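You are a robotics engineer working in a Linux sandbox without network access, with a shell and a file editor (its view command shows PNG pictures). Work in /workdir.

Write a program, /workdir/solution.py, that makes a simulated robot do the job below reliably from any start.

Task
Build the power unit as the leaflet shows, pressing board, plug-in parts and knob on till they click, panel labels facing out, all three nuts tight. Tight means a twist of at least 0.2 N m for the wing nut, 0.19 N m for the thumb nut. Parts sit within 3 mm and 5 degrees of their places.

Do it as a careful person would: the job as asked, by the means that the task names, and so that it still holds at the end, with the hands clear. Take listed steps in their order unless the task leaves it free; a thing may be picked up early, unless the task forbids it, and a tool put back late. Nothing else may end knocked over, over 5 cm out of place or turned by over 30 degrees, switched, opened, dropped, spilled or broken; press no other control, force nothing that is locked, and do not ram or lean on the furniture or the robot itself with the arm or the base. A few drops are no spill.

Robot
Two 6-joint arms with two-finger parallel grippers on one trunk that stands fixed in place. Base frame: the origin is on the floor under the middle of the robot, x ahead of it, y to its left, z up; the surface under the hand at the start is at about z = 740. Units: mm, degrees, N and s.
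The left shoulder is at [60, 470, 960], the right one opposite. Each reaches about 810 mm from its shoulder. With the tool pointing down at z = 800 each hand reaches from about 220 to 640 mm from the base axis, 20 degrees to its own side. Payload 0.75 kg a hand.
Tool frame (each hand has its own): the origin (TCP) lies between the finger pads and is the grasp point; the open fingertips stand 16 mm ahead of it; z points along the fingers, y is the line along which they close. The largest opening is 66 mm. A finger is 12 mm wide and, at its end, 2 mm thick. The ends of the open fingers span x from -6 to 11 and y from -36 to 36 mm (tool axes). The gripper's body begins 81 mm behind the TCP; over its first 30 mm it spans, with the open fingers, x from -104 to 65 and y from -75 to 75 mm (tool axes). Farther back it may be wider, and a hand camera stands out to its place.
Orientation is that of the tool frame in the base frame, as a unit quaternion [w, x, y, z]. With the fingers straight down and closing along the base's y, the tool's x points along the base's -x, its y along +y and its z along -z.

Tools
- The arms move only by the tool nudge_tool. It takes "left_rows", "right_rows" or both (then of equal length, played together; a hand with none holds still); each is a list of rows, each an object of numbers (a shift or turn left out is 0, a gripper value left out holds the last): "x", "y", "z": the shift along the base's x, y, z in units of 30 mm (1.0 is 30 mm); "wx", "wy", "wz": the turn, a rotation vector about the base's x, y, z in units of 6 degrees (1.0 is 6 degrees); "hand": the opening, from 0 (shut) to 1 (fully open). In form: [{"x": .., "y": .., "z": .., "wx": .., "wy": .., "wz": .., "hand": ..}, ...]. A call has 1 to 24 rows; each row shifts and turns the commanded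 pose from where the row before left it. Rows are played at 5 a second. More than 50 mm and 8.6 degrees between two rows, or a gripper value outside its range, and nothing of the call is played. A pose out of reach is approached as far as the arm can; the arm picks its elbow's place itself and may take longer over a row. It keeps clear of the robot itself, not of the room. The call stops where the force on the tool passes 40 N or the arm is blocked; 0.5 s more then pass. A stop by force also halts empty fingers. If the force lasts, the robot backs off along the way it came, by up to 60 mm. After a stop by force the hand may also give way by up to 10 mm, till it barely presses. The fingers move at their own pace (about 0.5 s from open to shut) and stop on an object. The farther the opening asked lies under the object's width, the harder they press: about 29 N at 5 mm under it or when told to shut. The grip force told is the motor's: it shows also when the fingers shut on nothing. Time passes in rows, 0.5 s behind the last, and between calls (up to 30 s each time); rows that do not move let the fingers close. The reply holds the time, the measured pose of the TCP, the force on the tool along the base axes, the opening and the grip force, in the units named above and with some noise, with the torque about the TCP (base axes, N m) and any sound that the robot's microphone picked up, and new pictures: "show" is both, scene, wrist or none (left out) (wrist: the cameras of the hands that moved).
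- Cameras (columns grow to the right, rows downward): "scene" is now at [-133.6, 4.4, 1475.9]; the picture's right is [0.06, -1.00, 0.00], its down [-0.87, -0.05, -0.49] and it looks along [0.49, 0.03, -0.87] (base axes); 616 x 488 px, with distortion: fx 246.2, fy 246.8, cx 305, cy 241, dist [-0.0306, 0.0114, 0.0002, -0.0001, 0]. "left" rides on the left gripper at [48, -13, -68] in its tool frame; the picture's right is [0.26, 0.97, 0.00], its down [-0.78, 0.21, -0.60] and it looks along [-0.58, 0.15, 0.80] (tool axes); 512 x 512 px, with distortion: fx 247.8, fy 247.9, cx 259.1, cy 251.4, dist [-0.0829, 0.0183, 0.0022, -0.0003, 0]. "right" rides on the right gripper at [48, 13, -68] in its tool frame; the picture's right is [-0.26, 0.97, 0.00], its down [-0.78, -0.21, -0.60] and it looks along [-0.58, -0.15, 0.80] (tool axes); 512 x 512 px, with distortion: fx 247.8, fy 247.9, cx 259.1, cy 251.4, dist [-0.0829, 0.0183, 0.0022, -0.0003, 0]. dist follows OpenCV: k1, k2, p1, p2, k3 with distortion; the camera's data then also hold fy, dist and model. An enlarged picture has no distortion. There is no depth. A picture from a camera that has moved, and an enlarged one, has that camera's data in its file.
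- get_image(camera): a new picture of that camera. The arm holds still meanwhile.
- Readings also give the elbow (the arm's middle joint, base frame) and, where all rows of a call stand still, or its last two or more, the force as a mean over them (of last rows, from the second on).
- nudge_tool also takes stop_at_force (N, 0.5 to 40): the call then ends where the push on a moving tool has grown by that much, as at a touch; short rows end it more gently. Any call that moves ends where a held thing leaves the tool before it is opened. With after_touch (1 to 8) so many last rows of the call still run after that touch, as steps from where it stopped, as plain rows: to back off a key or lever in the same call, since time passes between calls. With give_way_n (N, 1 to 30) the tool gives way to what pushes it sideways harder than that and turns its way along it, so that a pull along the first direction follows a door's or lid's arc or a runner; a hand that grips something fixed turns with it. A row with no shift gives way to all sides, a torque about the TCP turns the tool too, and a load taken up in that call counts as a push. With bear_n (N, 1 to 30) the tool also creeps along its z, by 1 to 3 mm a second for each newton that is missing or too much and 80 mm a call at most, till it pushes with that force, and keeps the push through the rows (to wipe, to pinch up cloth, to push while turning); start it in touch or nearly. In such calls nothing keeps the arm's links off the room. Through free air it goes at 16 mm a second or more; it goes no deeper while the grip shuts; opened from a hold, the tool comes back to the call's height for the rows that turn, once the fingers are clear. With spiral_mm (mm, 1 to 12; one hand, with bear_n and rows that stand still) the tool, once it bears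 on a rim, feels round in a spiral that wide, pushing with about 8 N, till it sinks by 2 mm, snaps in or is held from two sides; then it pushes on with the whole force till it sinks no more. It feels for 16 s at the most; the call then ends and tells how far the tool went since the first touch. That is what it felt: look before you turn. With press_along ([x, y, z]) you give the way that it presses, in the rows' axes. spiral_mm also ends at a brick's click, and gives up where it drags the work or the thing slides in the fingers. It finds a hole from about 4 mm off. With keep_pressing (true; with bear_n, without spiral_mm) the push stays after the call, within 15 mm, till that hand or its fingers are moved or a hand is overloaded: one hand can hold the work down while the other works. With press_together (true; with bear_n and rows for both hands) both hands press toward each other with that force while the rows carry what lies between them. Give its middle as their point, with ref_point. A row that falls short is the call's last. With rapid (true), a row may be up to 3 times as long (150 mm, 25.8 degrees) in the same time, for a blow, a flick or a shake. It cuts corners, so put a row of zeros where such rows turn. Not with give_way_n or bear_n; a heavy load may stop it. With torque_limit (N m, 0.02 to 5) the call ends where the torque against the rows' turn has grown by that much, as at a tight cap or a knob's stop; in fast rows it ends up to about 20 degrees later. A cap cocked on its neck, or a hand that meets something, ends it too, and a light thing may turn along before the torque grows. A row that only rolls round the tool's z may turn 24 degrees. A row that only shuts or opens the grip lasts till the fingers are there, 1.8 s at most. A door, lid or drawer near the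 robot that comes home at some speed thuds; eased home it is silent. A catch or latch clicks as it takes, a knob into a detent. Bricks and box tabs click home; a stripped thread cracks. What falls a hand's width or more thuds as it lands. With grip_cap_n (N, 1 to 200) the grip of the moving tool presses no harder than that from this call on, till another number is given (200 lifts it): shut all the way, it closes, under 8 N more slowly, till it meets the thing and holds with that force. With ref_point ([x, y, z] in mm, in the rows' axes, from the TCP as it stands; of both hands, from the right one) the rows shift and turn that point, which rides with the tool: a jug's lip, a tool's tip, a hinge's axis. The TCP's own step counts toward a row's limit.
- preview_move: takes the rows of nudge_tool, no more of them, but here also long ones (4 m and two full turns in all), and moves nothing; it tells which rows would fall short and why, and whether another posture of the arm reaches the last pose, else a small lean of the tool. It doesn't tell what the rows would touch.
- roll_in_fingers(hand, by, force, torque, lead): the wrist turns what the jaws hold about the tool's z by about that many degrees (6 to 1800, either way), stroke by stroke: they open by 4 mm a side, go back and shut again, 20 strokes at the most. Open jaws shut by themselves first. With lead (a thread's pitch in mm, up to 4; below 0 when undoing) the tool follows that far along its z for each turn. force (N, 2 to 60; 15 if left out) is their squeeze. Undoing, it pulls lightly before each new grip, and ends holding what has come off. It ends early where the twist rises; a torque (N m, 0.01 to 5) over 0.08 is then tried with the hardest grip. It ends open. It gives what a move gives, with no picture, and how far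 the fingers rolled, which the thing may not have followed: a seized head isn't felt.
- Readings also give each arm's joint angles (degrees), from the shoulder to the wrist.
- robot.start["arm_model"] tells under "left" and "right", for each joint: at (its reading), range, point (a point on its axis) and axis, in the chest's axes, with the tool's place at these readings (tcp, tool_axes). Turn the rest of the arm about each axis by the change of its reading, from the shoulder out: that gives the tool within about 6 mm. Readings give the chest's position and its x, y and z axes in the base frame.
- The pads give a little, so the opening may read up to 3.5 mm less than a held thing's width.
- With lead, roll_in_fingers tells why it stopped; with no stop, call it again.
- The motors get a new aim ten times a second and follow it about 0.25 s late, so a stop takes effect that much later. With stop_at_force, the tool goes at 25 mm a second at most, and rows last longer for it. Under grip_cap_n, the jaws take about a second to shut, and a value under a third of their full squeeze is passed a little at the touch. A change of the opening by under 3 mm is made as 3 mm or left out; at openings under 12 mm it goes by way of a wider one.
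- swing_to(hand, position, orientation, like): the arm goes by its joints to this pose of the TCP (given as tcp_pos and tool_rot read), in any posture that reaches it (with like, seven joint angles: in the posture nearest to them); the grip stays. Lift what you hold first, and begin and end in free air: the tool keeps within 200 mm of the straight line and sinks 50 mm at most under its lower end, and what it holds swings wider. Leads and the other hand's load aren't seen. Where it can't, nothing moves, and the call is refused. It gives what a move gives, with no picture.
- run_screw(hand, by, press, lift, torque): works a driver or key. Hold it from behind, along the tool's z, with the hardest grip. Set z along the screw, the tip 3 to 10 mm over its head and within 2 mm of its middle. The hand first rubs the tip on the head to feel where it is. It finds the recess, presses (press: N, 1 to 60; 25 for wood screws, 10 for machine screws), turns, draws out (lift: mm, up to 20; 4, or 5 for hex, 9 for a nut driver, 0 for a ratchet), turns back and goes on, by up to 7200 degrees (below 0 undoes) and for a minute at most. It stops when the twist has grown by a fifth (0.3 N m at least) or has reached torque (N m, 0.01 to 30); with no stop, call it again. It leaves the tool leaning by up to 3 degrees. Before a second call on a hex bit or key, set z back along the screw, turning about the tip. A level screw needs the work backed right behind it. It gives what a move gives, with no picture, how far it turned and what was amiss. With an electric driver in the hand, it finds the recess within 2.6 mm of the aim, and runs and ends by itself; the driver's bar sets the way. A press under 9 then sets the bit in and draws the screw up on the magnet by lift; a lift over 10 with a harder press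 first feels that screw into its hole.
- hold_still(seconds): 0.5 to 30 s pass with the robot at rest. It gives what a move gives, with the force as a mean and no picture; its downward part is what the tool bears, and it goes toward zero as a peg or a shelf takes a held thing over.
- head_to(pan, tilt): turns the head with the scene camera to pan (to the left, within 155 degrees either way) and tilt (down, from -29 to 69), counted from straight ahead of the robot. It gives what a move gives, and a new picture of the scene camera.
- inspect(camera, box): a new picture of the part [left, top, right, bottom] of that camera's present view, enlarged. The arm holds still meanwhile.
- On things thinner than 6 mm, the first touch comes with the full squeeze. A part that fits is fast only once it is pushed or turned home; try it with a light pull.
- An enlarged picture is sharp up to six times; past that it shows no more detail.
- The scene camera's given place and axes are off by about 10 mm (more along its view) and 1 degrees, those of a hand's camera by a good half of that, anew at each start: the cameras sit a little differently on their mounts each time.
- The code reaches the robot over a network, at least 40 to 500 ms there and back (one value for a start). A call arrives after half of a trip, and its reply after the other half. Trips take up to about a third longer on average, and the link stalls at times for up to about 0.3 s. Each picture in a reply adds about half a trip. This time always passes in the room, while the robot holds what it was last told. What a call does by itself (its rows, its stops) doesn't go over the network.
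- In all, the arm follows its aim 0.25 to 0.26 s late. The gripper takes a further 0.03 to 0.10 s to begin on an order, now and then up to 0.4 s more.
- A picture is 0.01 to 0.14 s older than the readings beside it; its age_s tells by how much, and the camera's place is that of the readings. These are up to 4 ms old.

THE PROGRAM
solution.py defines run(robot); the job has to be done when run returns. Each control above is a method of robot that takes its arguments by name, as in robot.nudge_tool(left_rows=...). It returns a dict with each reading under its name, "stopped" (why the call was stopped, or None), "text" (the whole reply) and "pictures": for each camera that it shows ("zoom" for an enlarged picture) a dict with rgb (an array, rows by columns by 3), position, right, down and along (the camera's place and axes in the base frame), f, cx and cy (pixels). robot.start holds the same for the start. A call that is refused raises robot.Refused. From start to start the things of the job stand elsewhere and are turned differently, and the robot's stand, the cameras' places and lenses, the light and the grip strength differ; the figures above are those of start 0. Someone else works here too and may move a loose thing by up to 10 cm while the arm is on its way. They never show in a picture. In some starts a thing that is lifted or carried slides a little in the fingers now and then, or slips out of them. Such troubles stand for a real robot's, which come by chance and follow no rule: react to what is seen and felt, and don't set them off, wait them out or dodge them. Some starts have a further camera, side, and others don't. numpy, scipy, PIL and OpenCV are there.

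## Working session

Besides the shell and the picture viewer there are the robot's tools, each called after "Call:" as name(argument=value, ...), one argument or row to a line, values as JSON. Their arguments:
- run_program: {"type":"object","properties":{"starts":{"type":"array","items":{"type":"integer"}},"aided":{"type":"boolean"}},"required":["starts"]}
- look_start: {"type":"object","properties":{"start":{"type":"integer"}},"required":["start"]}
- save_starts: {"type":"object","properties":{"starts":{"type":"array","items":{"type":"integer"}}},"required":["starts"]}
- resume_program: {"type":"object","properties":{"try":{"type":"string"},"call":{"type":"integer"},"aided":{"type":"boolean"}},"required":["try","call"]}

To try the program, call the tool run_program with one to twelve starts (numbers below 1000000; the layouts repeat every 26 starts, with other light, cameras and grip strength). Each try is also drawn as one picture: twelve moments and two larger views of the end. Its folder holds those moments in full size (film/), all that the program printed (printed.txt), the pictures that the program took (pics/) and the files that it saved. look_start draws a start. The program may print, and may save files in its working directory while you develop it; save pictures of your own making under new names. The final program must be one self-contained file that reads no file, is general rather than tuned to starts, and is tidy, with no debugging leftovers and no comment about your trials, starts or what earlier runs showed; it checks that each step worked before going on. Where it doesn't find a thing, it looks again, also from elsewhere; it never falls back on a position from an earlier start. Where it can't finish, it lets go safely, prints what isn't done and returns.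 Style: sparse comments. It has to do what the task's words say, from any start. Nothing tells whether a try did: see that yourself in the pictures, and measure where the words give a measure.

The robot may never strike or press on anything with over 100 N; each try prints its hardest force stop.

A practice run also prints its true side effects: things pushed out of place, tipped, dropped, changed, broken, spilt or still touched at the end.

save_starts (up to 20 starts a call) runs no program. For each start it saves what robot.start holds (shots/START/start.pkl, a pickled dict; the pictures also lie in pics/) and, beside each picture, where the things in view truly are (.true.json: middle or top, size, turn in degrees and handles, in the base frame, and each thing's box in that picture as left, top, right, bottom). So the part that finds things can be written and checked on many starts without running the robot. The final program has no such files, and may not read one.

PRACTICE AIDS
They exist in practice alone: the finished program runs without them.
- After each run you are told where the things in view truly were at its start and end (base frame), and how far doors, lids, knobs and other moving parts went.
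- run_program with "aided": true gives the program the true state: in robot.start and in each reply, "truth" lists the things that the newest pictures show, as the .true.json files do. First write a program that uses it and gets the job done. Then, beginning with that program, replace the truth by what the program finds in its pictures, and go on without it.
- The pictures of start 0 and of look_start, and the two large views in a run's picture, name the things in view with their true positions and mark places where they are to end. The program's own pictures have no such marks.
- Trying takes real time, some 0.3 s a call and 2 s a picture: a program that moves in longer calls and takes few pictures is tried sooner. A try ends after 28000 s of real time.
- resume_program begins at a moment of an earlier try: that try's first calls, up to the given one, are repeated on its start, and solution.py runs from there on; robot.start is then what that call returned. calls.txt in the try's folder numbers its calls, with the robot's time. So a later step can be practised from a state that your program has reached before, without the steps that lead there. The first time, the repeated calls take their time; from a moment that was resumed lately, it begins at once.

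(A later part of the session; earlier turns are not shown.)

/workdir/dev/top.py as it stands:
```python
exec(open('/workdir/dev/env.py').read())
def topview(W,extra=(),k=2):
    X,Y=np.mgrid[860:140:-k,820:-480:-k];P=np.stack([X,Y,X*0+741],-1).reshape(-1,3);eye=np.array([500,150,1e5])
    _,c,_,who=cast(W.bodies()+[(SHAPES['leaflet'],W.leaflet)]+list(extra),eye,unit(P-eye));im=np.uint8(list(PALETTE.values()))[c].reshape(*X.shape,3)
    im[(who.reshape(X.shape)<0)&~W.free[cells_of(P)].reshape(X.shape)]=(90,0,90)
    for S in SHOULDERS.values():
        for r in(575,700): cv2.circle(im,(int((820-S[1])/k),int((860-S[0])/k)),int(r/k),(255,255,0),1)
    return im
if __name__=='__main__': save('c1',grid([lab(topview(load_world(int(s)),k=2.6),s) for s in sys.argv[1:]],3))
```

```bash
cd /workdir && cat src/e_arm.py src/f_motion.py
```

```text
# ---------------------------------------------------------------- the arms' geometry

SHOULDERS = {"left": np.array([60.0, 470.0, 960.0]), "right": np.array([60.0, -470.0, 960.0])}
MOUNTS = {"left": shift(47.52, -12.33, -68.22) @ turn((-0.54383, -0.41802, 1.26411)),
          "right": shift(48.38, 12.69, -67.25) @ turn((-0.4474, -0.58219, 1.7591))}
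AXES = (2, 1, 1, 2, 1, 2)
LINKS = np.array([(0, 0, 0), (59.55, 0, 300), (0, 0, 200), (0, 0, 100), (0, 0, 104.75), (0, 0, 95)])
UPPER_ARM, FOREARM, HAND = norm(LINKS[1]), 300.0, 199.75
CRANK = np.arctan2(LINKS[1, 0], LINKS[1, 2])
LOWEST = np.array([-165, -55, 30, -115, 12, -166]) * DEG
HIGHEST = np.array([165, 68.5, 145, 115, 118, 166]) * DEG
WEIGHTS = np.array([0, 7.8, 3.2, 4.1, 1.1, 8.3])
CENTRES = np.array([(0, 0, 0), (21, 0, 226), (0, 0, 106), (0, 7, 51), (-11, 0, 47), (-18, 0, 6)])


def chain(base, q):
    """The frames of the six joints and of the tool."""
    frames, T = [], base
    for axis, angle, link in zip(AXES, q, LINKS):
        frames.append(T @ turn(np.eye(3)[axis] * angle))
        T = frames[-1] @ shift(link)
    return np.array(frames + [T])


def jacobian(frames, point):
    axes = frames[np.arange(6), :3, AXES]
    return np.c_[np.cross(axes, point - frames[:6, :3, 3]), axes].T


def gravity(frames):
    """Torque of the arm's weight on each joint, N mm."""
    return sum(-w * jacobian(frames, apply(frames[i], c))[2] * (np.arange(6) <= i)
               for i, (w, c) in enumerate(zip(WEIGHTS, CENTRES)) if w)


def joints_for(T):
    """Joint angles for tool poses given from the shoulder; out of reach, the elbow is nearly straight."""
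    R = T[..., :3, :3]
    x, y, z = np.moveaxis(T[..., :3, 3] - HAND * R[..., 2], -1, 0)
    waist, r = np.arctan2(y, x), np.hypot(x, y)
    bend = np.arccos(np.clip((r * r + z * z - UPPER_ARM ** 2 - FOREARM ** 2) / (2 * UPPER_ARM * FOREARM), -1, 0.985))
    lean = np.arctan2(r, z) - np.arctan2(FOREARM * np.sin(bend), UPPER_ARM + FOREARM * np.cos(bend))
    cw, sw = np.cos(waist)[..., None], np.sin(waist)[..., None]
    cp, sp = np.cos(lean + bend)[..., None], np.sin(lean + bend)[..., None]
    out, side = cw * R[..., 0, :] + sw * R[..., 1, :], cw * R[..., 1, :] - sw * R[..., 0, :]
    under, ahead = cp * out - sp * R[..., 2, :], sp * out + cp * R[..., 2, :]
    return np.stack([waist, lean - CRANK, bend + CRANK, np.arctan2(side[..., 2], under[..., 2]),
                     np.arccos(np.clip(ahead[..., 2], -1, 1)), np.arctan2(ahead[..., 1], -ahead[..., 0])], -1)


def slack(q):
    """The angle left to the nearest joint limit."""
    return np.minimum(q - LOWEST, HIGHEST - q).min(-1)


class Kinematics:
    """Where the tool and its camera truly are for given motor angles. The unknown errors are those of
    the shoulder's seat (6), the camera's mount (6), the joints' zeros (6), sag (6) and runout (12)."""

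    SPREAD = np.r_[[2.5] * 3, [0.4 * DEG] * 3, [0.5] * 3, [0.3 * DEG] * 3, np.array([1, 1, 1, 3, 3, 3]) * DEG,
                   np.array([0.01, 0.08, 0.08, 0.2, 0.2, 0.5]) * DEG / 1000, [0.25 * DEG] * 12]

    def __init__(self, side):
        self.shoulder, self.mount, self.errors = shift(SHOULDERS[side]), MOUNTS[side], np.zeros(len(self.SPREAD))

    @property
    def base(self):
        return moved(self.shoulder, self.errors[:6])

    @property
    def eye(self):
        return moved(self.mount, self.errors[6:12])

    def causes(self, q):
        return np.array([np.ones(6), gravity(chain(self.shoulder, q)), np.sin(q), np.cos(q)])

    def bent(self, q):
        return (self.causes(q) * self.errors[12:].reshape(4, 6)).sum(0)

    def tool(self, q):
        return chain(self.base, q + self.bent(q))[-1]

    def rough_joints(self, T):
        return joints_for(inv(self.base) @ T) - self.errors[12:18]

    def joints(self, T):
        q = self.rough_joints(T)
        return q + self.errors[12:18] - self.bent(q)

    def strain(self, tools):
        """How awkward it is to come down on these poses; infinite out of reach."""
        q, above = self.rough_joints(tools), self.rough_joints(raised(tools, 60))
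        elbow, pitch = np.moveaxis(np.minimum(q, above)[..., (2, 4)], -1, 0) / DEG
        room = np.minimum(slack(q), slack(above)) / DEG
        cost = ((np.maximum(55 - elbow, 0) / 25) ** 3 + (np.maximum(35 - pitch, 0) / 30) ** 2
                + np.maximum(6 - room, 0) / 20 + np.maximum(elbow - 120, 0) / 50 + 0.01 * q[..., 5] ** 2)
        return np.where(room > 0, cost, np.inf)

    def camera(self, q):
        """The camera's pose, and its motion per error."""
        frames = chain(self.base, q + self.bent(q))
        T = frames[-1] @ self.eye
        J, seat = jacobian(frames, T[:3, 3]), np.eye(6)
        seat[:3, 3:] = -skew(T[:3, 3] - frames[0, :3, 3])
        return T, np.hstack([seat, np.kron(np.eye(2), frames[-1, :3, :3]), *[J * c for c in self.causes(q)]])


# ---------------------------------------------------------------- moving an arm with soft, sticky joints

STIFFNESS = np.array([43, 265, 227, 78, 37, 10.4]) * 1000
SAG = np.array([0, 0.133, 0.11, 0, 0, 0]) * DEG / 1000
PLAY = np.array([0.13, 0.0, 0.38, 0.17, 0.15, 0.2]) * DEG
OPENING = 66.0
ROW_UNITS = np.repeat((30, 6 * DEG), 3)
DOWN = ry(np.pi)
CLEAR_SIGHT = unit(np.array([0, -0.4, 1]))
PARK = np.array([0, -20, 115, 0, 85, 0]) * DEG


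class Trouble(Exception):
    """A step did not go as planned."""


class Stopped(Trouble):
    """The robot ended a move early."""


class Arm:
    def __init__(self, robot, side):
        self.robot, self.side, self.shoulder = robot, side, shift(SHOULDERS[side])
        self.heard, self.twists, self.balance, self.lens = "", [], np.ones(3, np.float32), None
        self.note(robot.start)
        self.kin = Kinematics(side)
        self.aim = self.q + self.lead(self.q, 0)

    def nominal(self, q):
        return chain(self.shoulder, q)[-1]

    def note(self, reply):
        q = np.delete(reply[self.side + "_joint angles"], 2) * DEG
        q[[0, 3, 5]] *= -1 if self.side == "left" else 1
        frames = chain(self.shoulder, q)
        J = jacobian(frames, frames[-1, :3, 3])[:3]
        miss = reply[self.side + "_tcp_pos"] - frames[-1, :3, 3]
        self.reply, self.q = reply, q + J.T @ np.linalg.solve(J @ J.T + 250 ** 2 * np.eye(3), miss)
        self.width = reply[self.side + "_width"]
        self.listen(reply)

    def listen(self, reply):
        self.heard += "".join(line for line in reply["text"].splitlines() if line.startswith("heard"))
        return reply

    @property
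    def tool(self):
        return self.kin.tool(self.q)

    @property
    def clicked(self):
        return "click" in self.heard or "snap" in self.heard

    @property
    def parked(self):
        return abs(self.q - PARK).max() < 5 * DEG

    @property
    def squeezing(self):
        return self.reply[self.side + "_grasp_force"] > 8

    @property
    def torque(self):
        return self.reply[self.side + "_wrist_torque"][2]

    def lead(self, q, way):
        """How far the aim lies ahead of joints that move this way."""
        torque = gravity(chain(self.shoulder, q))
        return way * (PLAY + (0, 0.1 * DEG / 1000 * max(torque[1], 2000), 0, 0, 0, 0)) - SAG * torque

    def leverage(self, q):
        """The motion of the pads per motion of the joints."""
        frames = chain(self.kin.base, q + self.kin.bent(q))
        return jacobian(frames, apply(frames[-1], PAD))

    def nudge(self, steps, width=None, **options):
        rows = [dict(zip(("x", "y", "z", "wx", "wy", "wz"), (step / ROW_UNITS).tolist())) for step in steps]
        if width is not None:
            rows[0]["hand"] = float(np.clip(width / OPENING, 0, 1))
        for i in range(0, len(rows), 24):
            self.note(self.robot.nudge_tool(**{self.side + "_rows": rows[i:i + 24]}, **options))
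            if self.reply["stopped"] or "out of reach" in self.reply["text"]:
                self.aim = self.q + self.lead(self.q, 0)
                raise Stopped(f"the {self.side} arm fell short ({self.reply['stopped'] or 'out of reach'})")

    def grip(self, width, **options):
        self.nudge(np.zeros((2, 6)), width, **options)

    def play(self, path, width=None, push=None, **options):
        """Leads the joints through the path, a row each; with `push`, against something, with a force and torque each."""
        steps, last, T = [], self.q, self.nominal(self.aim)
        rest = self.lead(last, 0)
        way = np.clip((self.aim - last - rest) / (self.lead(last, 1) - rest), -1, 1)
        if push is not None:
            way = np.sign(push[0] @ self.leverage(last)) * (0, push[0][2] != 0, 0, 0, 0, push[0][5] != 0)
        for i, q in enumerate(path):
            way = np.clip(way + (q - last) / (0.03 * DEG), -1, 1)
            aim = q + self.lead(q, way) + (0 if push is None else push[i] @ self.leverage(q) / STIFFNESS)
            last, before, T = q, T, self.nominal(aim)
            step = offset(before, T)
            parts = int(max(norm(step[:3]) / 48, norm(step[3:]) / (8.5 * DEG))) + 1
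            steps += [step / parts] * parts
        self.nudge(steps, width, **options)
        self.aim = self.q + self.lead(self.q, way) if push is None else aim

    def bear(self, force, torque=0.0):
        """Presses down and twists clockwise (N mm) where the hand stands."""
        self.play([self.q] * 2, push=[np.array([0, 0, -force, 0, 0, -torque])] * 2)

    def jiggle(self, twist):
        """Bears down lightly while it leans to all sides in turn, and twists to and fro."""
        pushes = [(1.5 * np.cos(a), 1.5 * np.sin(a), -3, 0, 0, 6000 * twist * np.sin(1.5 * a)) for a in np.arange(12) * 60 * DEG]
        self.play([self.q] * 13, push=np.array([*pushes, (0, 0, -2, 0, 0, 0)]))

    def stroke(self, T, axis, relief):
        """The joint path that turns the hand from T clockwise about the upright axis, as far as it goes."""
        tools = np.array([about(axis, rz(-a * DEG)) @ T for a in range(0, 335, 5)])
        good = (slack(self.kin.rough_joints(tools)) > 0) & (relief.pinch(tools, 36, True) < 3)
        return np.array([self.kin.joints(T) for T in tools[:np.argmin(np.r_[good, False])]])

    def twist(self, path):
        """Turns on along the path, bearing down lightly. Returns the twist beyond that of free running, N m."""
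        self.play(path, push=[np.array([0, 0, -1.5, 0, 0, -1])] * len(path))
        self.twists.append(self.torque)
        readings, free = self.twists[-1:], np.median(self.twists)
        while len(readings) < 4 and np.mean(readings) > free + 0.16:
            self.nudge(np.zeros((1, 6)))
            readings.append(self.torque)
            log("readings", np.array(readings) * 100, free)  #D
        return np.mean(readings) - free

    def take_up_play(self):
        """Brings the shoulder's aim to where that joint is about to sink."""
        before, play = self.aim, (self.q + self.lead(self.q, 0.8) - self.aim) * (0, 1, 0, 0, 0, 0)
        if play[1] > 0.25 * DEG:
            self.aim = before + play
            log("play", play[1] / DEG)  #D
            self.nudge([offset(self.nominal(before), self.nominal(self.aim))])

    def creep(self, move, free=True):
        """Shifts the hand down without turning its aim, which it follows far more steadily."""
        before, frames = self.q, chain(self.shoulder, self.q)
        gain = self.leverage(self.q) @ np.linalg.inv(jacobian(frames, frames[-1, :3, 3]))
        step, rows = np.linalg.solve(gain[:3, :3], move), int(norm(move) / 4) + 1
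        self.aim = joints_for(inv(self.shoulder) @ shift(step) @ self.nominal(self.aim))
        self.nudge([np.r_[step / rows, 0, 0, 0]] * rows)
        if free:
            way = np.sign(self.q - before) * (abs(self.q - before) > 0.15 * DEG)
            self.aim = self.q + np.clip(self.aim - self.q, *(self.lead(self.q, np.where(way, way, k)) for k in (-1, 1)))

    def paced(self, path, speed=40.0):
        """The dense joint path in rows of at most `speed` mm, easing in and out."""
        path = np.array(path)
        poses = [self.nominal(q) for q in path]
        steps = np.array([offset(a, b) for a, b in zip(poses, poses[1:])])
        length = np.r_[0, np.cumsum(np.maximum(norm(steps[:, :3], axis=1) / speed, norm(steps[:, 3:], axis=1) / (7.4 * DEG)))]
        n = int(length[-1] + 1) + (length[-1] > 0.5)
        pace = np.minimum(np.minimum(np.arange(n), np.arange(n)[::-1]) + 0.5, 1)
        at = np.cumsum(pace) / pace.sum() * length[-1]
        return np.array([np.interp(at, length, joint) for joint in path.T]).T

    def follow(self, path, width=None, speed=40.0):
        self.play(self.paced(path, speed), width)

    def swing(self, q, width=None):
        self.follow(np.linspace(self.q, q, 20), width)

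    def line(self, start, end, step):
        d = offset(start, end)
        n = int(max(norm(d[:3]) / step, norm(d[3:]) / (6 * DEG))) + 1
        return [self.kin.joints(moved(start, d * k / n)) for k in range(1, n + 1)]

    def slide(self, T, speed=12.0, width=None):
        self.play(self.line(self.tool, T, speed), width)

    def rise(self, height, speed=12.0):
        self.slide(raised(self.tool, height), speed)

    def miss(self, T, points):
        """How far sideways these points of the tool are from where T puts them."""
        return norm((apply(T, points) - apply(self.tool, points))[..., :2], axis=-1).max()

    def bearings(self, T):
        out = unit((T - self.shoulder)[:3, 3] * (1, 1, 0))
        return np.array([out, np.cross(UP, out), UP])

    def aloft(self, T, height, reserve):
        return shift((reserve, reserve, height) @ self.bearings(T)) @ T

    def poise(self, T, point, slant=1.0):
        """Comes down over T on a slant, so that no joint has to turn back through its play."""
        if self.tool[2, 3] < T[2, 3] + 24:
            self.slide(self.aloft(T, 32, 3.5 * slant))
        self.slide(self.aloft(T, 17, 2.2 * slant), 8)
        self.close_in(self.aloft(T, 7, 0.7 * slant), point)

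    def close_in(self, T, point):
        self.take_up_play()
        axes, radius = self.bearings(T), norm((T - self.shoulder)[:2, 3])
        out, side, up = axes @ (apply(T, point) - apply(self.tool, point))
        if -0.1 < side < 0.4:
            side = 0
        else:
            side += (np.sign(side) * PLAY[0] - self.aim[0] + self.q[0]) * radius * (0.8 if side > 0 else 0.5)
        self.creep((min(out, 0), side, min(up, 0)) @ axes)

    def sink(self, steps):
        """Goes straight down by these steps; True if the hand is held up."""
        short = 0.0
        self.take_up_play()
        for step in steps:
            height = self.tool[2, 3]
            self.creep(-step * UP, free=False)
            short = max(0.7 * short + 0.9 * step - height + self.tool[2, 3], 0)
            if short > 2.3:
                return True
        return False

    def travel(self, T, relief, width=None, load=np.zeros((0, 3))):
        """Takes the hand and its load over everything to T."""
        points = np.vstack([hand_at(self.width), hand_at(width or 0), load])
        ends = np.array([self.q, self.kin.joints(T)])
        drawn_in = np.where((1, 0, 0, 0, 0, 1), ends, PARK)
        for straight, corners in ((True, ends), (False, ends), (False, [ends[0], *drawn_in, ends[1]])):
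            way = [q for a, b in zip(corners, corners[1:])
                   for q in np.linspace(a, b, 3 + int((abs(b - a) * (30, 30, 25, 12, 12, 8)).max()))]
            poses = np.array([self.kin.tool(q) for q in way])
            if straight:
                poses[:, :3, 3] = np.linspace(poses[0, :3, 3], T[:3, 3], len(poses))
            lift = np.maximum(relief.lift(posed(poses, points)) + 16, 0)
            z = np.pad(poses[:, 2, 3] + np.minimum(lift, 170), 1)
            z = np.max([z[2:], z[1:-1], z[:-2]], 0)
            poses[:, 2, 3] = np.minimum(np.maximum.accumulate(z), np.maximum.accumulate(z[::-1])[::-1])
            path = np.array([self.q, *self.line(self.tool, poses[0], 15), *map(self.kin.joints, poses[1:]),
                             *self.line(poses[-1], T, 15)])
            if lift.max() < 170 and slack(path).min() > -7 * DEG and abs(np.diff(path, axis=0)).max() < 25 * DEG:
                break
        path[:, 1] = np.minimum(path[:, 1], HIGHEST[1])
        if poses[0, 2, 3] > self.tool[2, 3] + 25:
            start = len(self.line(self.tool, poses[0], 15))
            self.follow(path[:start + 1], speed=25)
            path = np.vstack([self.q, path[start:]])
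        self.follow(path, width, 30 if len(load) else 40)

    def watch(self, point):
        """Turns the camera to the point from near the shoulder."""
        postures = [np.r_[heading(point - self.shoulder[:3, 3]), np.array([-35, 120, 0, pitch, 0]) * DEG] for pitch in range(20, 90, 3)]
        self.swing(max(postures, key=lambda q: unit(apply(inv(self.kin.tool(q) @ self.kin.eye), point)) @ CLEAR_SIGHT))

    def close_view(self, points, margin):
        """An enlarged picture of these points and `margin` mm around them."""
        p = apply(inv(self.tool @ self.kin.eye), points)
        p[:, 2] = np.maximum(p[:, 2], 0.6 * norm(p[:, :2], axis=1))
        pixels = np.clip(cv2.projectPoints(p, 0 * UP, 0 * UP, *self.lens)[0][:, 0], 0, 512)
        half = np.clip(np.ptp(pixels, axis=0).max() / 2 + margin * self.lens[0][0, 0] / p[:, 2].mean(), 50, 256)
        middle = np.clip((pixels.min(0) + pixels.max(0)) / 2, half, 512 - half)
        return self.picture([*(middle - half), *(middle + half)] if half < 215 else None)

    def picture(self, box=None):
        if box is None:
            picture = self.listen(self.robot.get_image(camera=self.side))["pictures"][self.side]
            self.lens = lens_of(picture)
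        else:
            picture = self.listen(self.robot.inspect(camera=self.side, box=[int(b) for b in box]))["pictures"]["zoom"]
        view = View(picture)
        view.arm, view.width = self, self.width
        view.q = joints_for(inv(self.shoulder) @ view.read @ inv(MOUNTS[self.side]))
        return self.locate(view)

    def locate(self, view):
        view.tool = self.kin.tool(view.q)
        view.pose, view.hand = view.tool @ self.kin.eye, finger_bodies(view.tool, view.width)
        return view
```

```bash
cd /workdir && cat src/h_find.py; cat dev/go.sh dev/ls.sh dev/lg.sh dev/pp.sh; cat dev/harness.py
```

```text
# ---------------------------------------------------------------- finding things by their colours

def likeness_table():
    """For each colour code, how much it looks like each colour of the palette in any shade."""
    look = (np.indices((32, 32, 32)).reshape(3, -1).T * 8 + 3.5) @ OPPONENT.T
    tint, own = look[:, None, 1:] / (look[:, None, :1] + 0.12), LOOKS[:, 1:] / (LOOKS[:, :1] + 0.12)
    strength = norm(own, axis=1)
    paler = ((tint - own) * unit(own)).sum(2)
    aside = norm(tint - own - paler[..., None] * unit(own), axis=2)
    shade = np.log(np.maximum(look[:, :1] + 0.1, 0.16) / (LOOKS[:, 0] + 0.1))
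    off = ((paler / (0.15 + 0.2 * np.maximum(strength - 0.4, 0))) ** 2 + (aside / (0.14 + 0.03 * strength)) ** 2
           + (np.maximum(abs(shade + 0.17) - 0.38, 0) / 0.15) ** 2)
    return np.float32(np.vstack([1 / (1 + (off / 2.5) ** 2), np.zeros(len(LOOKS))]))


LIKENESS = likeness_table()
HIDDEN = len(LIKENESS) - 1
SECOND_GUESSES = [[(20, 0), (-20, 0), (45, 0), (-45, 0), (90, 0)], [(180, 0), (0, -20), (0, 20), (0, -45), (0, 45), (180, 0)]]


def colour_codes(view):
    """The picture's colours, balanced by the blue of the bench, with the fingers hidden."""
    if view.codes is None:
        r, g, b = sample = np.float32(view.rgb[::4, ::4]).reshape(-1, 3).T + 1
        blue = (abs((b - r) / (b + r) - 0.25) < 0.12) & (abs(g - 0.45 * r - 0.55 * b) < 0.06 * g) & (g > 60)
        if blue.mean() > 0.06:
            view.arm.balance = np.float32(PALETTE["bench"] / np.median(sample[:, blue], 1))
        level = np.uint16(np.minimum(cv2.GaussianBlur(view.rgb, (0, 0), 0.6) * view.arm.balance, 255)) >> 3
        view.codes = np.where(finger_mask(view), level @ np.uint16([1024, 32, 1]), np.uint16(HIDDEN))
    return view.codes


def codes_at(view, codes, points):
    pixels = view.project(points)
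    u, v = np.moveaxis(np.clip(np.rint(pixels), 0, view.size - 1).astype(int), -1, 0)
    return np.where(view.inside(pixels, 1), codes[v, u], HIDDEN)


def pixels_on(view, shape, T, count, margin=0.0):
    corners = view.project(apply(T, shape.corners))
    low, high = (np.clip(c, 0, view.size - 1) for c in (corners.min(0) - margin, corners.max(0) + margin))
    step = max(1, int(np.sqrt(np.prod(high - low) / count)))
    return np.mgrid[int(low[0]):int(high[0]) + 1:step, int(low[1]):int(high[1]) + 1:step].reshape(2, -1).T


def agreement(views, shape, T, others=()):
    """The share of the shape's pixels that have its colours."""
    good, total = 0.0, 10.0
    for view in views:
        pixels = pixels_on(view, shape, T, 500)
        _, colour, _, who = cast([(shape, T), *others], view.pose[:3, 3], view.rays(pixels))
        codes = colour_codes(view)[pixels[:, 1], pixels[:, 0]]
        shown = (who == 0) & (codes != HIDDEN)
        good, total = good + LIKENESS[codes[shown], colour[shown]].sum(), total + shown.sum()
    return good / total


def evidence(view, shape, poses, others):
    """For each of several like poses, the area (sq mm) in which colours and edges speak for it alone."""
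    pixels = pixels_on(view, shape, poses[0], 9000, 4)
    scale, codes = view.scale(apply(poses[0], shape.middle)), colour_codes(view)[pixels[:, 1], pixels[:, 0]]
    colours = np.array([cast([(shape, T), *others], view.pose[:3, 3], view.rays(pixels))[1] for T in poses])
    telling = (colours != colours[0]).any(0)
    area = LIKENESS[codes[telling], colours[:, telling]].sum(1) * np.ptp(pixels, axis=0).prod() / len(pixels) / scale ** 2
    lines = [Outline(view, shape, T, [*others, *view.hand], 5000) for T in poses]
    places = [line.place(T)[0] for line, T in zip(lines, poses)]
    edges = np.zeros(len(poses))
    for k, (line, T) in enumerate(zip(lines, poses)):
        own = np.max([KDTree(other).query(places[k])[0] for other in places], 0) > max(0.6 * scale, 2.5)
        error, strength, _ = line.match(T, 4, 1, 3)
        edges[k] = (line.weight * own) @ (strength / (1 + (error / 2.5) ** 4) - 0.4) * 2.5 / scale
    log("evidence", area, edges)  #D
    return area + edges


def rests(shape, sides):
    """The poses in which the shape lies on z = 0 with one of these sides (x, y, z; X, Y, Z opposite) up."""
    poses, faces = [], ConvexHull(shape.corners).equations
    for side in sides:
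        up = np.eye(3)["xyz".index(side.lower())] * (1 if side.islower() else -1)
        face = faces[np.argmax((faces[:, :3] @ up) / (faces[:, :3] @ shape.middle + faces[:, 3]))]
        T = np.eye(4)
        if side != "z":
            T[:3, :3] = Rotation.align_vectors(UP, -face[:3])[0].as_matrix()
            T[:3, 3] = -np.r_[apply(T, shape.middle)[:2], apply(T, shape.corners)[:, 2].min()]
        poses.append(T)
    return poses


def disk(radius):
    return cv2.getStructuringElement(cv2.MORPH_ELLIPSE, (2 * radius + 1,) * 2)


def grown(mask, cells):
    return (cv2.dilate if cells > 0 else cv2.erode)(np.uint8(mask), disk(abs(cells))) > 0


class Finder:
    """Searches a set of views for things that lie on the bench."""

    CELLS = np.moveaxis(np.mgrid[140:900:4, -700:1000:4], 0, -1).astype(float)

    def __init__(self, views):
        self.views, self.known, self.sweeps = views, [], {}
        self.codes = [colour_codes(view).copy() for view in views]
        self.random = np.random.default_rng(0)
        share, seen = self.sweep(0, LIKENESS[:, COLOUR["bench"]])
        self.bare = (share > 0.45) & (seen > 0.3)

    def bench(self):
        """The cells of the bench, and those of them that large things cover or hide."""
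        _, labels, stats, _ = cv2.connectedComponentsWithStats(cv2.morphologyEx(np.uint8(self.bare), cv2.MORPH_OPEN, disk(2)))
        open_top, top = np.uint8(labels == 1 + stats[1:, 4].argmax()), np.zeros(labels.shape, np.uint8)
        cv2.fillConvexPoly(top, cv2.convexHull(cv2.findNonZero(open_top)), 1)
        return top > 0, open_top > 0

    def covered(self):
        """The cells under the things that are explained."""
        eye = np.array([500, 150, 1e5])
        points = np.c_[self.CELLS.reshape(-1, 2), np.full(self.CELLS.size // 2, BENCH)]
        return cast(self.known, eye, unit(points - eye))[3].reshape(self.bare.shape) >= 0

    def sweep(self, z, table):
        """For each cell of the plane z over the bench, the mean of the table over the views that show it."""
        if z not in self.sweeps:
            points, layers = np.dstack([self.CELLS, np.full(self.CELLS.shape[:2], BENCH + z)]).reshape(-1, 3), []
            for view in self.views:
                pixels, to = view.project(points), points - view.pose[:3, 3]
                cells = np.flatnonzero(view.inside(pixels, 1) & (-to[:, 2] > 0.45 * norm(to, axis=1)))
                weight = np.minimum(-to[cells, 2] / norm(to[cells], axis=1) ** 2 * 400, 1.5)
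                layers.append((cells, np.int32(np.rint(pixels[cells]) @ (1, view.size[0])), np.float32(weight)))
            self.sweeps[z] = layers
        total, seen = np.zeros((2, self.CELLS.size // 2), np.float32)
        for codes, (cells, pixels, weight) in zip(self.codes, self.sweeps[z]):
            codes = codes.ravel()[pixels]
            total[cells] += weight * table[codes]
            seen[cells] += weight * (codes != HIDDEN)
        return (total / (seen + 0.3)).reshape(self.CELLS.shape[:2]), seen.reshape(self.CELLS.shape[:2])

    def explain(self, shape, T, wholly=False):
        """Hides the pixels that this thing accounts for."""
        self.known.append((shape, T))
        for view, codes in zip(self.views, self.codes):
            v, u = np.mgrid[1.5:view.size[1]:4, 1.5:view.size[0]:4]
            _, colour, _, who = cast([(shape, T)], view.pose[:3, 3], view.rays(np.c_[u.ravel(), v.ravel()]))
            for c in np.unique(colour[who == 0]):
                area = cv2.dilate(np.uint8((who == 0) & (colour == c)).reshape(u.shape), np.ones((3, 3)))
                area = cv2.resize(area, tuple(view.size), interpolation=cv2.INTER_NEAREST) > 0
                codes[area] = np.where(wholly | (LIKENESS[codes[area], c] > 0.15), HIDDEN, codes[area])

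    def best_views(self, shape, T, count):
        points = apply(T, shape.middle + np.vstack([np.eye(3), -np.eye(3)]) * (shape.high - shape.low) * 0.35)
        worth = [np.mean(codes_at(view, codes, points) != HIDDEN) ** 2 * view.scale(points.mean(0))
                 for view, codes in zip(self.views, self.codes)]
        return [i for i in np.argsort(worth)[:-count - 1:-1] if worth[i] > 0.25 * max(worth)]

    def peaks(self, shape, points, colours, area, count):
        shares = np.bincount(colours, minlength=len(LOOKS)) / len(colours)
        share = self.sweep(int(np.clip(round(np.median(points[:, 2]) / 8), 0, 10)) * 8,
                           (LIKENESS * np.sqrt(shares / shares.max())).max(1))[0] * area
        size = np.sqrt(points[:, :2].std(0).prod()) / 4
        heat = cv2.GaussianBlur(share, (0, 0), size) - 0.7 * cv2.GaussianBlur(share, (0, 0), 2.5 * size)
        if shape.radius < 50:
            heat *= np.minimum(2 * cv2.GaussianBlur(np.float32(self.bare), (0, 0), 0.35 * shape.radius), 1) ** 2
        least = max(0.3 * heat.max(), 0.02)
        while count and heat.max() > least:
            peak = self.CELLS.reshape(-1, 2)[heat.argmax()]
            heat[norm(self.CELLS - peak, axis=2) < 1.2 * shape.radius] = 0
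            count -= 1
            yield peak

    def lay(self, shape, rest, surface, peak):
        """The place and turn near the peak in which the surface's colours are matched best."""
        points, normals, colours = surface
        middle = np.r_[points[:, :2].mean(0), 0]
        chosen = self.best_views(shape, shift(np.r_[peak, BENCH] - middle) @ rest, 7)
        weights = np.bincount(colours)[colours] ** -0.3
        wide = np.array([0.2 * shape.radius + 2] * 2 + [0.4])
        tries = np.c_[peak + wide[:2] * self.random.normal(size=(300, 2)) * 0.6, np.linspace(0, 2 * np.pi, 300)]
        for narrow in (0.5, 0.3, 0.15, 0.07, 0):
            R = Rotation.from_rotvec(tries[:, 2:] * UP).as_matrix().transpose(0, 2, 1)
            world = (points - middle) @ R + np.c_[tries[:, :2], np.full(len(R), BENCH)][:, None]
            good, total = 0.0, 0.2 * weights.sum()
            for i in chosen:
                codes = codes_at(self.views[i], self.codes[i], world)
                facing = weights * (((normals @ R) * (self.views[i].pose[:3, 3] - world)).sum(2) > 20)
                good += (LIKENESS[codes, colours] * facing).sum(1)
                total += (np.where(codes == HIDDEN, 0.15, 1) * facing).sum(1)
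            score = good / total + np.zeros(len(tries))
            best = tries[np.argsort(-score)[:12]]
            tries = np.repeat(best, 10, 0) + narrow * wide * self.random.normal(size=(120, 3))
            tries[::10] = best
        return score.max(), shift(*best[0, :2], BENCH) @ rz(best[0, 2]) @ shift(-middle) @ rest

    def surface(self, shape, rest):
        found = []
        for a in np.arange(5) * 72 * DEG + 0.3:
            eye = 1000 * np.array([np.cos(a), np.sin(a), 1.3])
            rays = unit(apply(rest, self.random.uniform(shape.low - 3, shape.high + 3, (45, 3))) - eye)
            depth, colour, normal, who = cast([(shape, rest)], eye, rays)
            found.append((eye + rays[who == 0] * depth[who == 0, None], normal[who == 0], colour[who == 0]))
        return [np.concatenate(x) for x in zip(*found)]

    def find(self, shape, lying, area):
        """Fits of the shape in different cells of the area, the best first."""
        laid, found, count = [], [], 8 if shape.radius < 50 else 4
        for rest in lying:
            surface = self.surface(shape, rest)
            laid += [self.lay(shape, rest, surface, peak) for peak in self.peaks(shape, surface[0], surface[2], area, count)]
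        laid.sort(key=lambda x: -x[0])
        fits = [self.refine(shape, T) for score, T in laid[:count] if score > 0.6 * laid[0][0]]
        fits.sort(key=lambda f: -f.score)
        if fits and (shape.radius > 70 or fits[0].score < 0.6):
            for yaw, along in SECOND_GUESSES[int(shape.radius > 70)]:
                T = about(apply(fits[0].pose, shape.middle), rz(yaw * DEG)) @ fits[0].pose @ shift(along, 0, 0)
                fits[0] = max(fits[0], self.refine(shape, T), key=lambda f: f.score)
        for f in fits:
            if all(norm(apply(f.pose, shape.middle) - apply(g.pose, shape.middle)) > 15 for g in found):
                found.append(f)
        return found

    def refine(self, shape, T):
        views = [self.views[i] for i in self.best_views(shape, T, 4)]
        f = fit(views, shape, T, spread(15, 1.5, 0.3, 20), self.known, catch=3 + shape.radius / 15, count=250)
        f.score = float(np.sqrt(f.score * agreement(views, shape, f.pose, self.known)))
        return f


def find_leaflet(views, matches):
    """The leaflet's pose, from the leaning plane on which most of the matched features lie."""
    T, (i, j) = np.array([view.pose for view in views]), matches[:, :2].T.astype(int)
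    a, b = np.einsum("nij,nj->ni", T[i, :3, :3], matches[:, 2:5]), np.einsum("nij,nj->ni", T[j, :3, :3], matches[:, 5:])
    base, normal = T[j, :3, 3] - T[i, :3, 3], np.cross(a, b)
    points = T[i, :3, 3] + a * ((np.cross(base, b) * normal).sum(1) / (norm(normal, axis=1) ** 2 + 1e-9))[:, None]
    points = points[(abs((unit(normal) * base).sum(1)) < 1.5) & (norm(normal, axis=1) > 0.15)
                    & (abs(points - (700, 150, BENCH + 180)) < (300, 600, 160)).all(1)] - BENCH * UP
    best = []
    for yaw in np.arange(-45, 45, 0.5) * DEG:
        p = apply(rz(-yaw), points)
        p[:, 0] -= p[:, 2] / np.tan(LEAFLET_LEAN)
        near = abs(p[:, None, 0] - p[:, 0]) < 3
        if near.sum(1).max(initial=0) > len(best):
            best, facing = p[near[near.sum(1).argmax()]], yaw
    if len(best) > 30:
        return rz(facing) @ shift(best[:, 0].mean(), np.percentile(best[:, 1], (1, 99)).mean(), BENCH)
#!/bin/bash
# go.sh [STATEFILE|-] 'python list of step numbers (i0 = the state's)' [code before]
cat > /workdir/solution.py <<EOT
exec(open('/workdir/dev/harness.py').read())
def run(robot):
  try:
    J=Job(Spy(robot));H=J.hands;W=J.world
    i0=(W.survey() or 0) if '$1'=='-' else restore(H,'/workdir/runs/$1.pkl')
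    $3
    for i in ${2:-range(i0,20)}:
        J.sites=STEPS[i:];dump(H,i);J.build(STEPS[i])
    dump(H,i+1);J.retire();log('ALL DONE')
  except Exception: log(traceback.format_exc())
EOT
#!/bin/bash
# ls.sh RUN [from call] : one line per step
/workdir/dev/lg.sh $1 '####|TROUBLE|TEXT|check|sunk|wigg|push|press|Error|ALL|nut \[|== |search|anchor' | awk -v f=${2:-0} '$1>=f||/Error/' | python3 -c "
import sys,re
for l in sys.stdin:
    w=l.replace('[',' ').replace(']',' ').split()
    k=w[1] if len(w)>1 else ''
    if k=='####': print('\n'+w[0],' '.join(w[3:])[:9],end=': ')
    elif k=='sunk': print('s'+w[4],end=' ')
    elif k=='wiggled': print('w'+w[4],end=' ')
    elif k in('push','press'): print(k[:2]+w[2]+':'+w[5],end=' ')
    elif k=='check': print('CHK('+' '.join(w[2:8])+')',end=' ')
    elif k=='nut': print('n'+w[4],end=' ')
    elif k=='==' and w[2]=='pick': print(w[-3][0].upper()+w[-1].split('.')[0],end=' ')
    elif k=='sight': pass
    elif k=='TEXT' and w[2:]==['heard:','snap']: print('*',end='')
    else: print('<'+' '.join(w).replace('!!! TROUBLE','!')[:130]+'>',end=' ')
print()"
#!/bin/bash
# lg.sh RUNSUFFIX [grep pattern] : compact log
d=$(ls -d /workdir/runs/*$1 | tail -1)
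sed -E 's/-0\.0\b/0/g; s/\b0\.([0-9])/.\1/g' $d/log.txt | cut -d' ' -f1,3- | grep -vE 'TEXT stops so far: [0-9]+, the hardest at [0-9]+ N$' | grep -E "${2:-.}" | cut -c1-250
#!/bin/bash
cd /workdir;A=();B=();i=0;for s in "$@";do if ((i++%2));then A+=($s);else B+=($s);fi;done
python3 dev/p2.py ${A[@]} >/tmp/a.txt 2>&1 & python3 dev/p2.py ${B[@]} >/tmp/b.txt 2>&1;wait;cat /tmp/b.txt /tmp/a.txt
# dev harness: logging + overlays. exec'd by solution.py
exec(open('/workdir/dev/env.py').read())
import traceback,re
LOG=open('log.txt','w',buffering=1);NOW=[0,0];os.makedirs('v',exist_ok=True)
def fmt(a):
    if isinstance(a,(float,np.floating)): return '%.2f'%a
    if isinstance(a,np.ndarray): return '['+' '.join('%.1f'%x for x in a.ravel())+']'
    return str(a)
def log(*a): print('%d %.0f'%tuple(NOW),*map(fmt,a),file=LOG)
TRUTH=open('truth.pkl','wb')
class Spy:
    def __init__(s,r): s.r=r;s.start=r.start;s.Refused=r.Refused;s.truth=None
    def __getattr__(s,n):
        def f(**k):
            x=getattr(s.r,n)(**k);NOW[0]+=1;NOW[1]=x.get('time',NOW[1])
            if x.get('truth') and n=='get_image': pickle.dump((NOW[0],x['truth']),TRUTH);TRUTH.flush()
            t=[l for l in x['text'].split('\n') if l and not re.match(r'(time|stops so far|chest|head pan|(left|right)(_\w+|_joint angles|_mean force| joints allow.*):)',l)]
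            if n in('inspect','get_image'): t=[l for l in t if 'heard' in l]
            if t: log('  TEXT',' | '.join(t)[:400])
            return x
        return f
_pic=Arm.picture
def pic(s,box=None):
    v=_pic(s,box);v.n=NOW[0];pickle.dump(packview(v),open(f'v/{v.n}.pkl','wb'));return v
Arm.picture=pic
TR=open('trace.txt','w',buffering=1);_nudge=Arm.nudge
def nudge(s,steps,*a,**k):
    try: _nudge(s,steps,*a,**k)
    finally: print(NOW[0],s.side[0],len(steps),fmt(np.sum(steps,0)[:3]),fmt(apply(s.tool,PAD)),fmt(s.q/DEG),fmt(np.array(s.reply[s.side+'_ft_force'])),s.width,file=TR)
Arm.nudge=nudge
def snap(view,bodies,others,text):
    nm={id(s):n for n,s in SHAPES.items()};pickle.dump(dict(text=text,pose=view.pose,tool=view.tool,name=nm.get(id(bodies[0][0])),T=bodies[0][1],others=[(nm[id(s)],T) for s,T in others]),open(f'v/{view.n}.fit','wb'))
    cv2.imwrite(f'v/{view.n}.jpg',lab(draw(view,bodies,[*others,*view.hand]),f'{view.n} {text}')[...,::-1])
def note(*a): log(*a)
def dump(H,i):
    W=H.world;pickle.dump(dict(i=i,arms=[(a.kin.mount,a.kin.errors,a.aim,a.balance,a.lens) for a in H.arms],leaflet=W.leaflet,free=W.free,
      things=[(t.name,t.local,t.host and W.things.index(t.host),t.votes) for t in W.things]),open(f'state{NOW[0]}.pkl','wb'));log('#### STATE',i,STEPS[i].part if i<len(STEPS) else '')
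def checkpoint(J): dump(J.hands,len(STEPS)-len(J.sites))
def restore(H,path):
    d=pickle.load(open(path,'rb'));W=H.world;W.leaflet,W.free=d['leaflet'],d['free'];W.things=[Thing(*t[:2]) for t in d['things']];NOW[0]=int(path.split('state')[-1][:-4])
    for t,(_,_,h,v) in zip(W.things,d['things']): t.host,t.votes=None if h is None else W.things[h],v
    for a,x in zip(H.arms,d['arms']): a.kin.mount,a.kin.errors,a.aim,a.balance,a.lens=x
    return d['i']
TRIES=5
```

```bash
cd /workdir && dev/ls.sh 040_start17 | cut -c1-1500; dev/lg.sh 040_start17 'unit|TROUBLE|pull' | tail -20; cat dev/env.py | head -80; cat dev/p2.py
```

```text
56 0 seat: L s.2 CHK(.6 -.3 .1 .0 .0 .0) 
93 1 board: <93 ! the board or its place is out of reach> <94 == pull right -154.5 41.4 .0> <132 == pull left 15.5 -58.0 .0 'disc'> <132 == aside disc> R <175 ! the board or its place is out of reach> <176 ! the board or its place is out of reach> <177 ! the board or its place is out of reach> <178 ! the board or its place is out of reach> 
68 unit .53 360 [-.7 -.3 -.1 .0 .2 -.1]
72 unit .65 327 [.6 -.3 .1 -.1 -.2 0]
92 unit .65 349 [0 .2 .1 .1 0 .1]
93 !!! TROUBLE the board or its place is out of reach
94 == pull right [-154.5 41.4 .0] []
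97 unit .56 306 [.2 .2 -.7 -.3 .2 -.1]
132 unit .49 322 [-6.4 4.7 .2 -.1 -.1 3.1]
132 == pull left [15.5 -58.0 .0] ['disc']
154 unit .47 333 [.5 .7 .4 .4 -.2 .1]
175 unit .59 434 [-1.5 -.7 .9 0 .1 -1.2]
175 !!! TROUBLE the board or its place is out of reach
176 !!! TROUBLE the board or its place is out of reach
177 !!! TROUBLE the board or its place is out of reach
178 !!! TROUBLE the board or its place is out of reach
import glob,pickle,json,sys,time
for _f in sorted(glob.glob('/workdir/src/*.py')): exec(compile(open(_f).read(),_f,'exec'))
sys.path.insert(0,'/workdir/dev')
from vis import stitch,save,grid,bright,plot
np.set_printoptions(precision=2,suppress=True,linewidth=200)
def draw(view,bodies,others=(),im=None,k=1,g=.7,col=None):
    if im is None: im=cv2.resize(bright(view.rgb,g),None,fx=k,fy=k,interpolation=cv2.INTER_CUBIC)
    for i,(s,T) in enumerate(bodies):
        if len(s.a)==0: continue
        o=Outline(view,s,T,[b for j,b in enumerate(bodies) if j!=i]+list(others),2500)
        if not len(o): continue
        for p,sg in zip(o.place(T)[0],o.signed):
            cv2.circle(im,tuple(int(x) for x in ((p+.5)*k-.5)*16),10,col or ((255,0,0) if sg else (255,0,255)),-1,cv2.LINE_AA,4)
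    return im
def lab(im,t):
    im=np.ascontiguousarray(im);cv2.putText(im,str(t),(3,16),0,.55,(0,0,0),4);cv2.putText(im,str(t),(3,16),0,.55,(255,255,0),1);return im
def ortho(views,poses,x0,x1,y0,y1,z,k=6,step=10,g=.8):
    Y,X=np.mgrid[y1:y0:-1/k,x0:x1:1/k];ims=[]
    for v,T in zip(views,poses):
        uv=v.project(apply(T,np.stack([X,Y,X*0+z],-1))).astype(np.float32)
        im=cv2.remap(v.rgb,uv[...,0],uv[...,1],cv2.INTER_CUBIC).astype(np.float32);im[~v.inside(uv)]=np.nan;ims.append(im)
    im=bright(np.nan_to_num(np.nanmedian(ims,0) if len(ims)>1 else ims[0]),g)
    for x in np.arange(np.ceil(x0/step)*step,x1,step):
        cv2.putText(im,'%g'%x,(int((x-x0)*k)-8,12),0,.4,(255,255,0),1)
        for y in np.arange(np.ceil(y0/step)*step,y1,step):
            cv2.drawMarker(im,(int(round((x-x0)*k)),int(round((y1-y)*k))),(255,0,0),0,5);cv2.putText(im,'%g'%y,(0,int((y1-y)*k)+4),0,.4,(255,255,0),1)
    return im
def tune(make,P,free,views,poses,priors=None,others=None,it=(4,3,2.5,2.5),sig=1.5):
    """fit shape parameters and one pose per view"""
    P=dict(P);poses=list(poses);p0=list(poses);P0=dict(P)
    for width in it:
        sh=make(P);alt=[make({**P,k:P[k]+.01}) for k in free];n=len(free);N=n+6*len(views)
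        H=np.zeros((N,N));g=np.zeros(N);sc=[]
        H[:n,:n]=np.eye(n)/sig**2;g[:n]=[(P0[k]-P[k])/sig**2 for k in free]
        for i,(v,T) in enumerate(zip(views,poses)):
            o=Outline(v,sh,T,others[i] if others else getattr(v,'hand',()),2500);s=slice(n+6*i,n+6*i+6)
            pr=spread(30,30,10,10) if priors is None else priors
            H[s,s]+=pr;g[s]+=pr@offset(T,p0[i])
            if len(o)<10: continue
            e,st,J=o.match(T,int(width+1),1,.7*width);A=np.zeros((len(e),N));A[:,s]=J
            for j,a in enumerate(alt):
                dp=((a.a-sh.a)[o.edge]*(1-o.along[:,None])+(a.b-sh.b)[o.edge]*o.along[:,None])/.01
                A[:,j]=((dp@T[:3,:3].T)*J[:,:3]).sum(1)
            w=o.weight*st/(1+(e/(.5*width))**2)**2*.3
            H+=(A*w[:,None]).T@A;g+=A.T@(w*e);sc.append(o.weight@(st/(1+(e/1.5)**4))/o.weight.sum())
        d=np.linalg.solve(H,g)
        for j,k in enumerate(free): P[k]+=d[j]
        poses=[moved(T,d[n+6*i:n+6*i+6]) for i,T in enumerate(poses)]
    sd=np.sqrt(np.diag(np.linalg.inv(H)))
    print('scores',np.array(sc));print(', '.join(f'{k}={P[k]:.2f}'+('?' if sd[j]>.3 else '') for j,k in enumerate(free)))
    return P,poses
def truth(s):
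    T={}
    for t in json.load(open(f'/workdir/shots/{s}/pics/000_scene.true.json'))['things']: T[t['name']+('2' if t['name'] in T else '')]=t
    return T
def readpose(r,h):
    q=r[h+'_tool_rot'];T=shift(r[h+'_tcp_pos']);T[:3,:3]=Rotation.from_quat([*q[1:],q[0]]).as_matrix();return T
class FakeArm:
    def __init__(s,side): s.balance=np.ones(3);s.side=side;s.kin=Kinematics(side);s.shoulder=shift(SHOULDERS[side])
    locate=Arm.locate
def mkview(l,A):
    v=View.__new__(View);v.rgb=cv2.imdecode(l['jpg'],1);v.f,v.c,v.read,v.q,v.width=l['f'],l['c'],l['read'],l['q'],l['width']
    v.size=np.array(v.rgb.shape[1::-1]);v.blurred={};v.shape=v.codes=None;v.arm=A[l['side']];return v.arm.locate(v)
def packview(v,**k): return dict(side=v.arm.side,jpg=cv2.imencode('.png',v.rgb)[1],f=v.f,c=v.c,read=v.read,q=v.q,width=v.width,**k)
def survey_data(s):
    L=pickle.load(open(glob.glob(f'/workdir/runs/01[78]_start{s}/log.pkl')[0],'rb'));A={h:FakeArm(h) for h in SHOULDERS}
    try:
        for h,(m,e) in pickle.load(open(f'/workdir/dev/cal{s}.pkl','rb')).items(): A[h].kin.mount,A[h].kin.errors=m,e
    except FileNotFoundError: pass
    return A,[mkview(l,A) for l in L]
U=np.array([1,1,1,57.3,57.3,57.3])
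def closeups():
    L,C=pickle.load(open('/workdir/runs/019_start18/log.pkl','rb'));A={h:FakeArm(h) for h in SHOULDERS};Z={}
    for h,(m,e) in C.items(): A[h].kin.mount,A[h].kin.errors=m,e
    for l in L: v=mkview(l,A);v.P=l.get('P');Z.setdefault(l['tag'],[]).append(v)
    return A,Z
def run_views(suffix,lo=0,hi=55,A=None):
    d=sorted(glob.glob(f'/workdir/runs/*{suffix}'))[-1];A=A or {h:FakeArm(h) for h in SHOULDERS};V=[]
    for n in sorted(int(os.path.basename(f)[:-4]) for f in glob.glob(d+'/v/*.pkl')):
        if lo<=n<=hi: V.append(mkview(pickle.load(open(f'{d}/v/{n}.pkl','rb')),A));V[-1].n=n
# offline dry run of the job's planning, with motions stubbed
exec(open('/workdir/dev/top.py').read().split("if __name__")[0])
tl=lambda T:round(np.arccos(min(1,-T[2,2]))/DEG)
OUT=[]
class Dry:
    load=None
    def carry(s,th,r):
        for k in range(5):
            c,a,AP,G,w=r.pick(th.pose)
            if a is None: raise Trouble('XXX')
            c2,P,fin=r.put(a,G,w);th.stranded=False;OUT.append('~'*int(norm(offset(AP,G)[3:])/.19)+f'{a.side[0].upper()}{round(tl(th.pose@G)/10) or ""}>{round(tl(P@G)/10) or ""}');th.pose=P
            if k==0: c0=c
            if fin or not len(r.goals): OUT.append('(%.1f)'%c0 if c0>3.5 else '');return P
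    def drag(s,arm,T,move):
        ch=W.named('chassis');ch.pose=dragged(ch.pose,apply(inv(ch.pose)@T,PAD),unit(move),norm(move))[-1];OUT.append(f'[{arm.side[0]}{tl(T)} {move[0]:.0f},{move[1]:.0f}]')
ims=[]
for s in sys.argv[1:]:
    W=load_world(int(s));OUT.clear();t0=time.process_time();J=Job.__new__(Job);J.world,J.hands,J.sites=W,Dry(),list(STEPS);J.refind=lambda t:0;P0=W.named('chassis').pose
    pa=J.put_aside
    def aside(ts,f):
        for t in ts: OUT.append('{'+t.name[:4]);pa([t],f);OUT.append('}')
    J.put_aside=aside
    for site in STEPS:
        host=W.named(site.host);th=min([t for t in W.things if t.name==site.part and not t.host],key=lambda t:norm(t.middle-host.middle));OUT.append(' '+site.part[:3]+':')
        for attempt in range(3):
          try:
            J.ready_unit(th);r=W.route(th,site)
            if W.overreach(W.named('chassis').pose,[site])[0]>0: OUT.append('FAR')
            if r.pick(th.pose).arm is None: J.put_aside(*W.blockers(th,site));r=W.route(th,site)
            J.hands.carry(th,r);break
          except Trouble as e: OUT.append('!!!'+str(e)[-12:])
        th.host,th.local=host,site.pose;del J.sites[0]
    d=offset(P0,W.named('chassis').pose);print(s,round(time.process_time()-t0),''.join(OUT),'moved %.0f %.0f'%(norm(d[:3]),d[5]/DEG));ims.append(lab(topview(W,k=2.6),s))
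save('c1',grid(ims,3))
```

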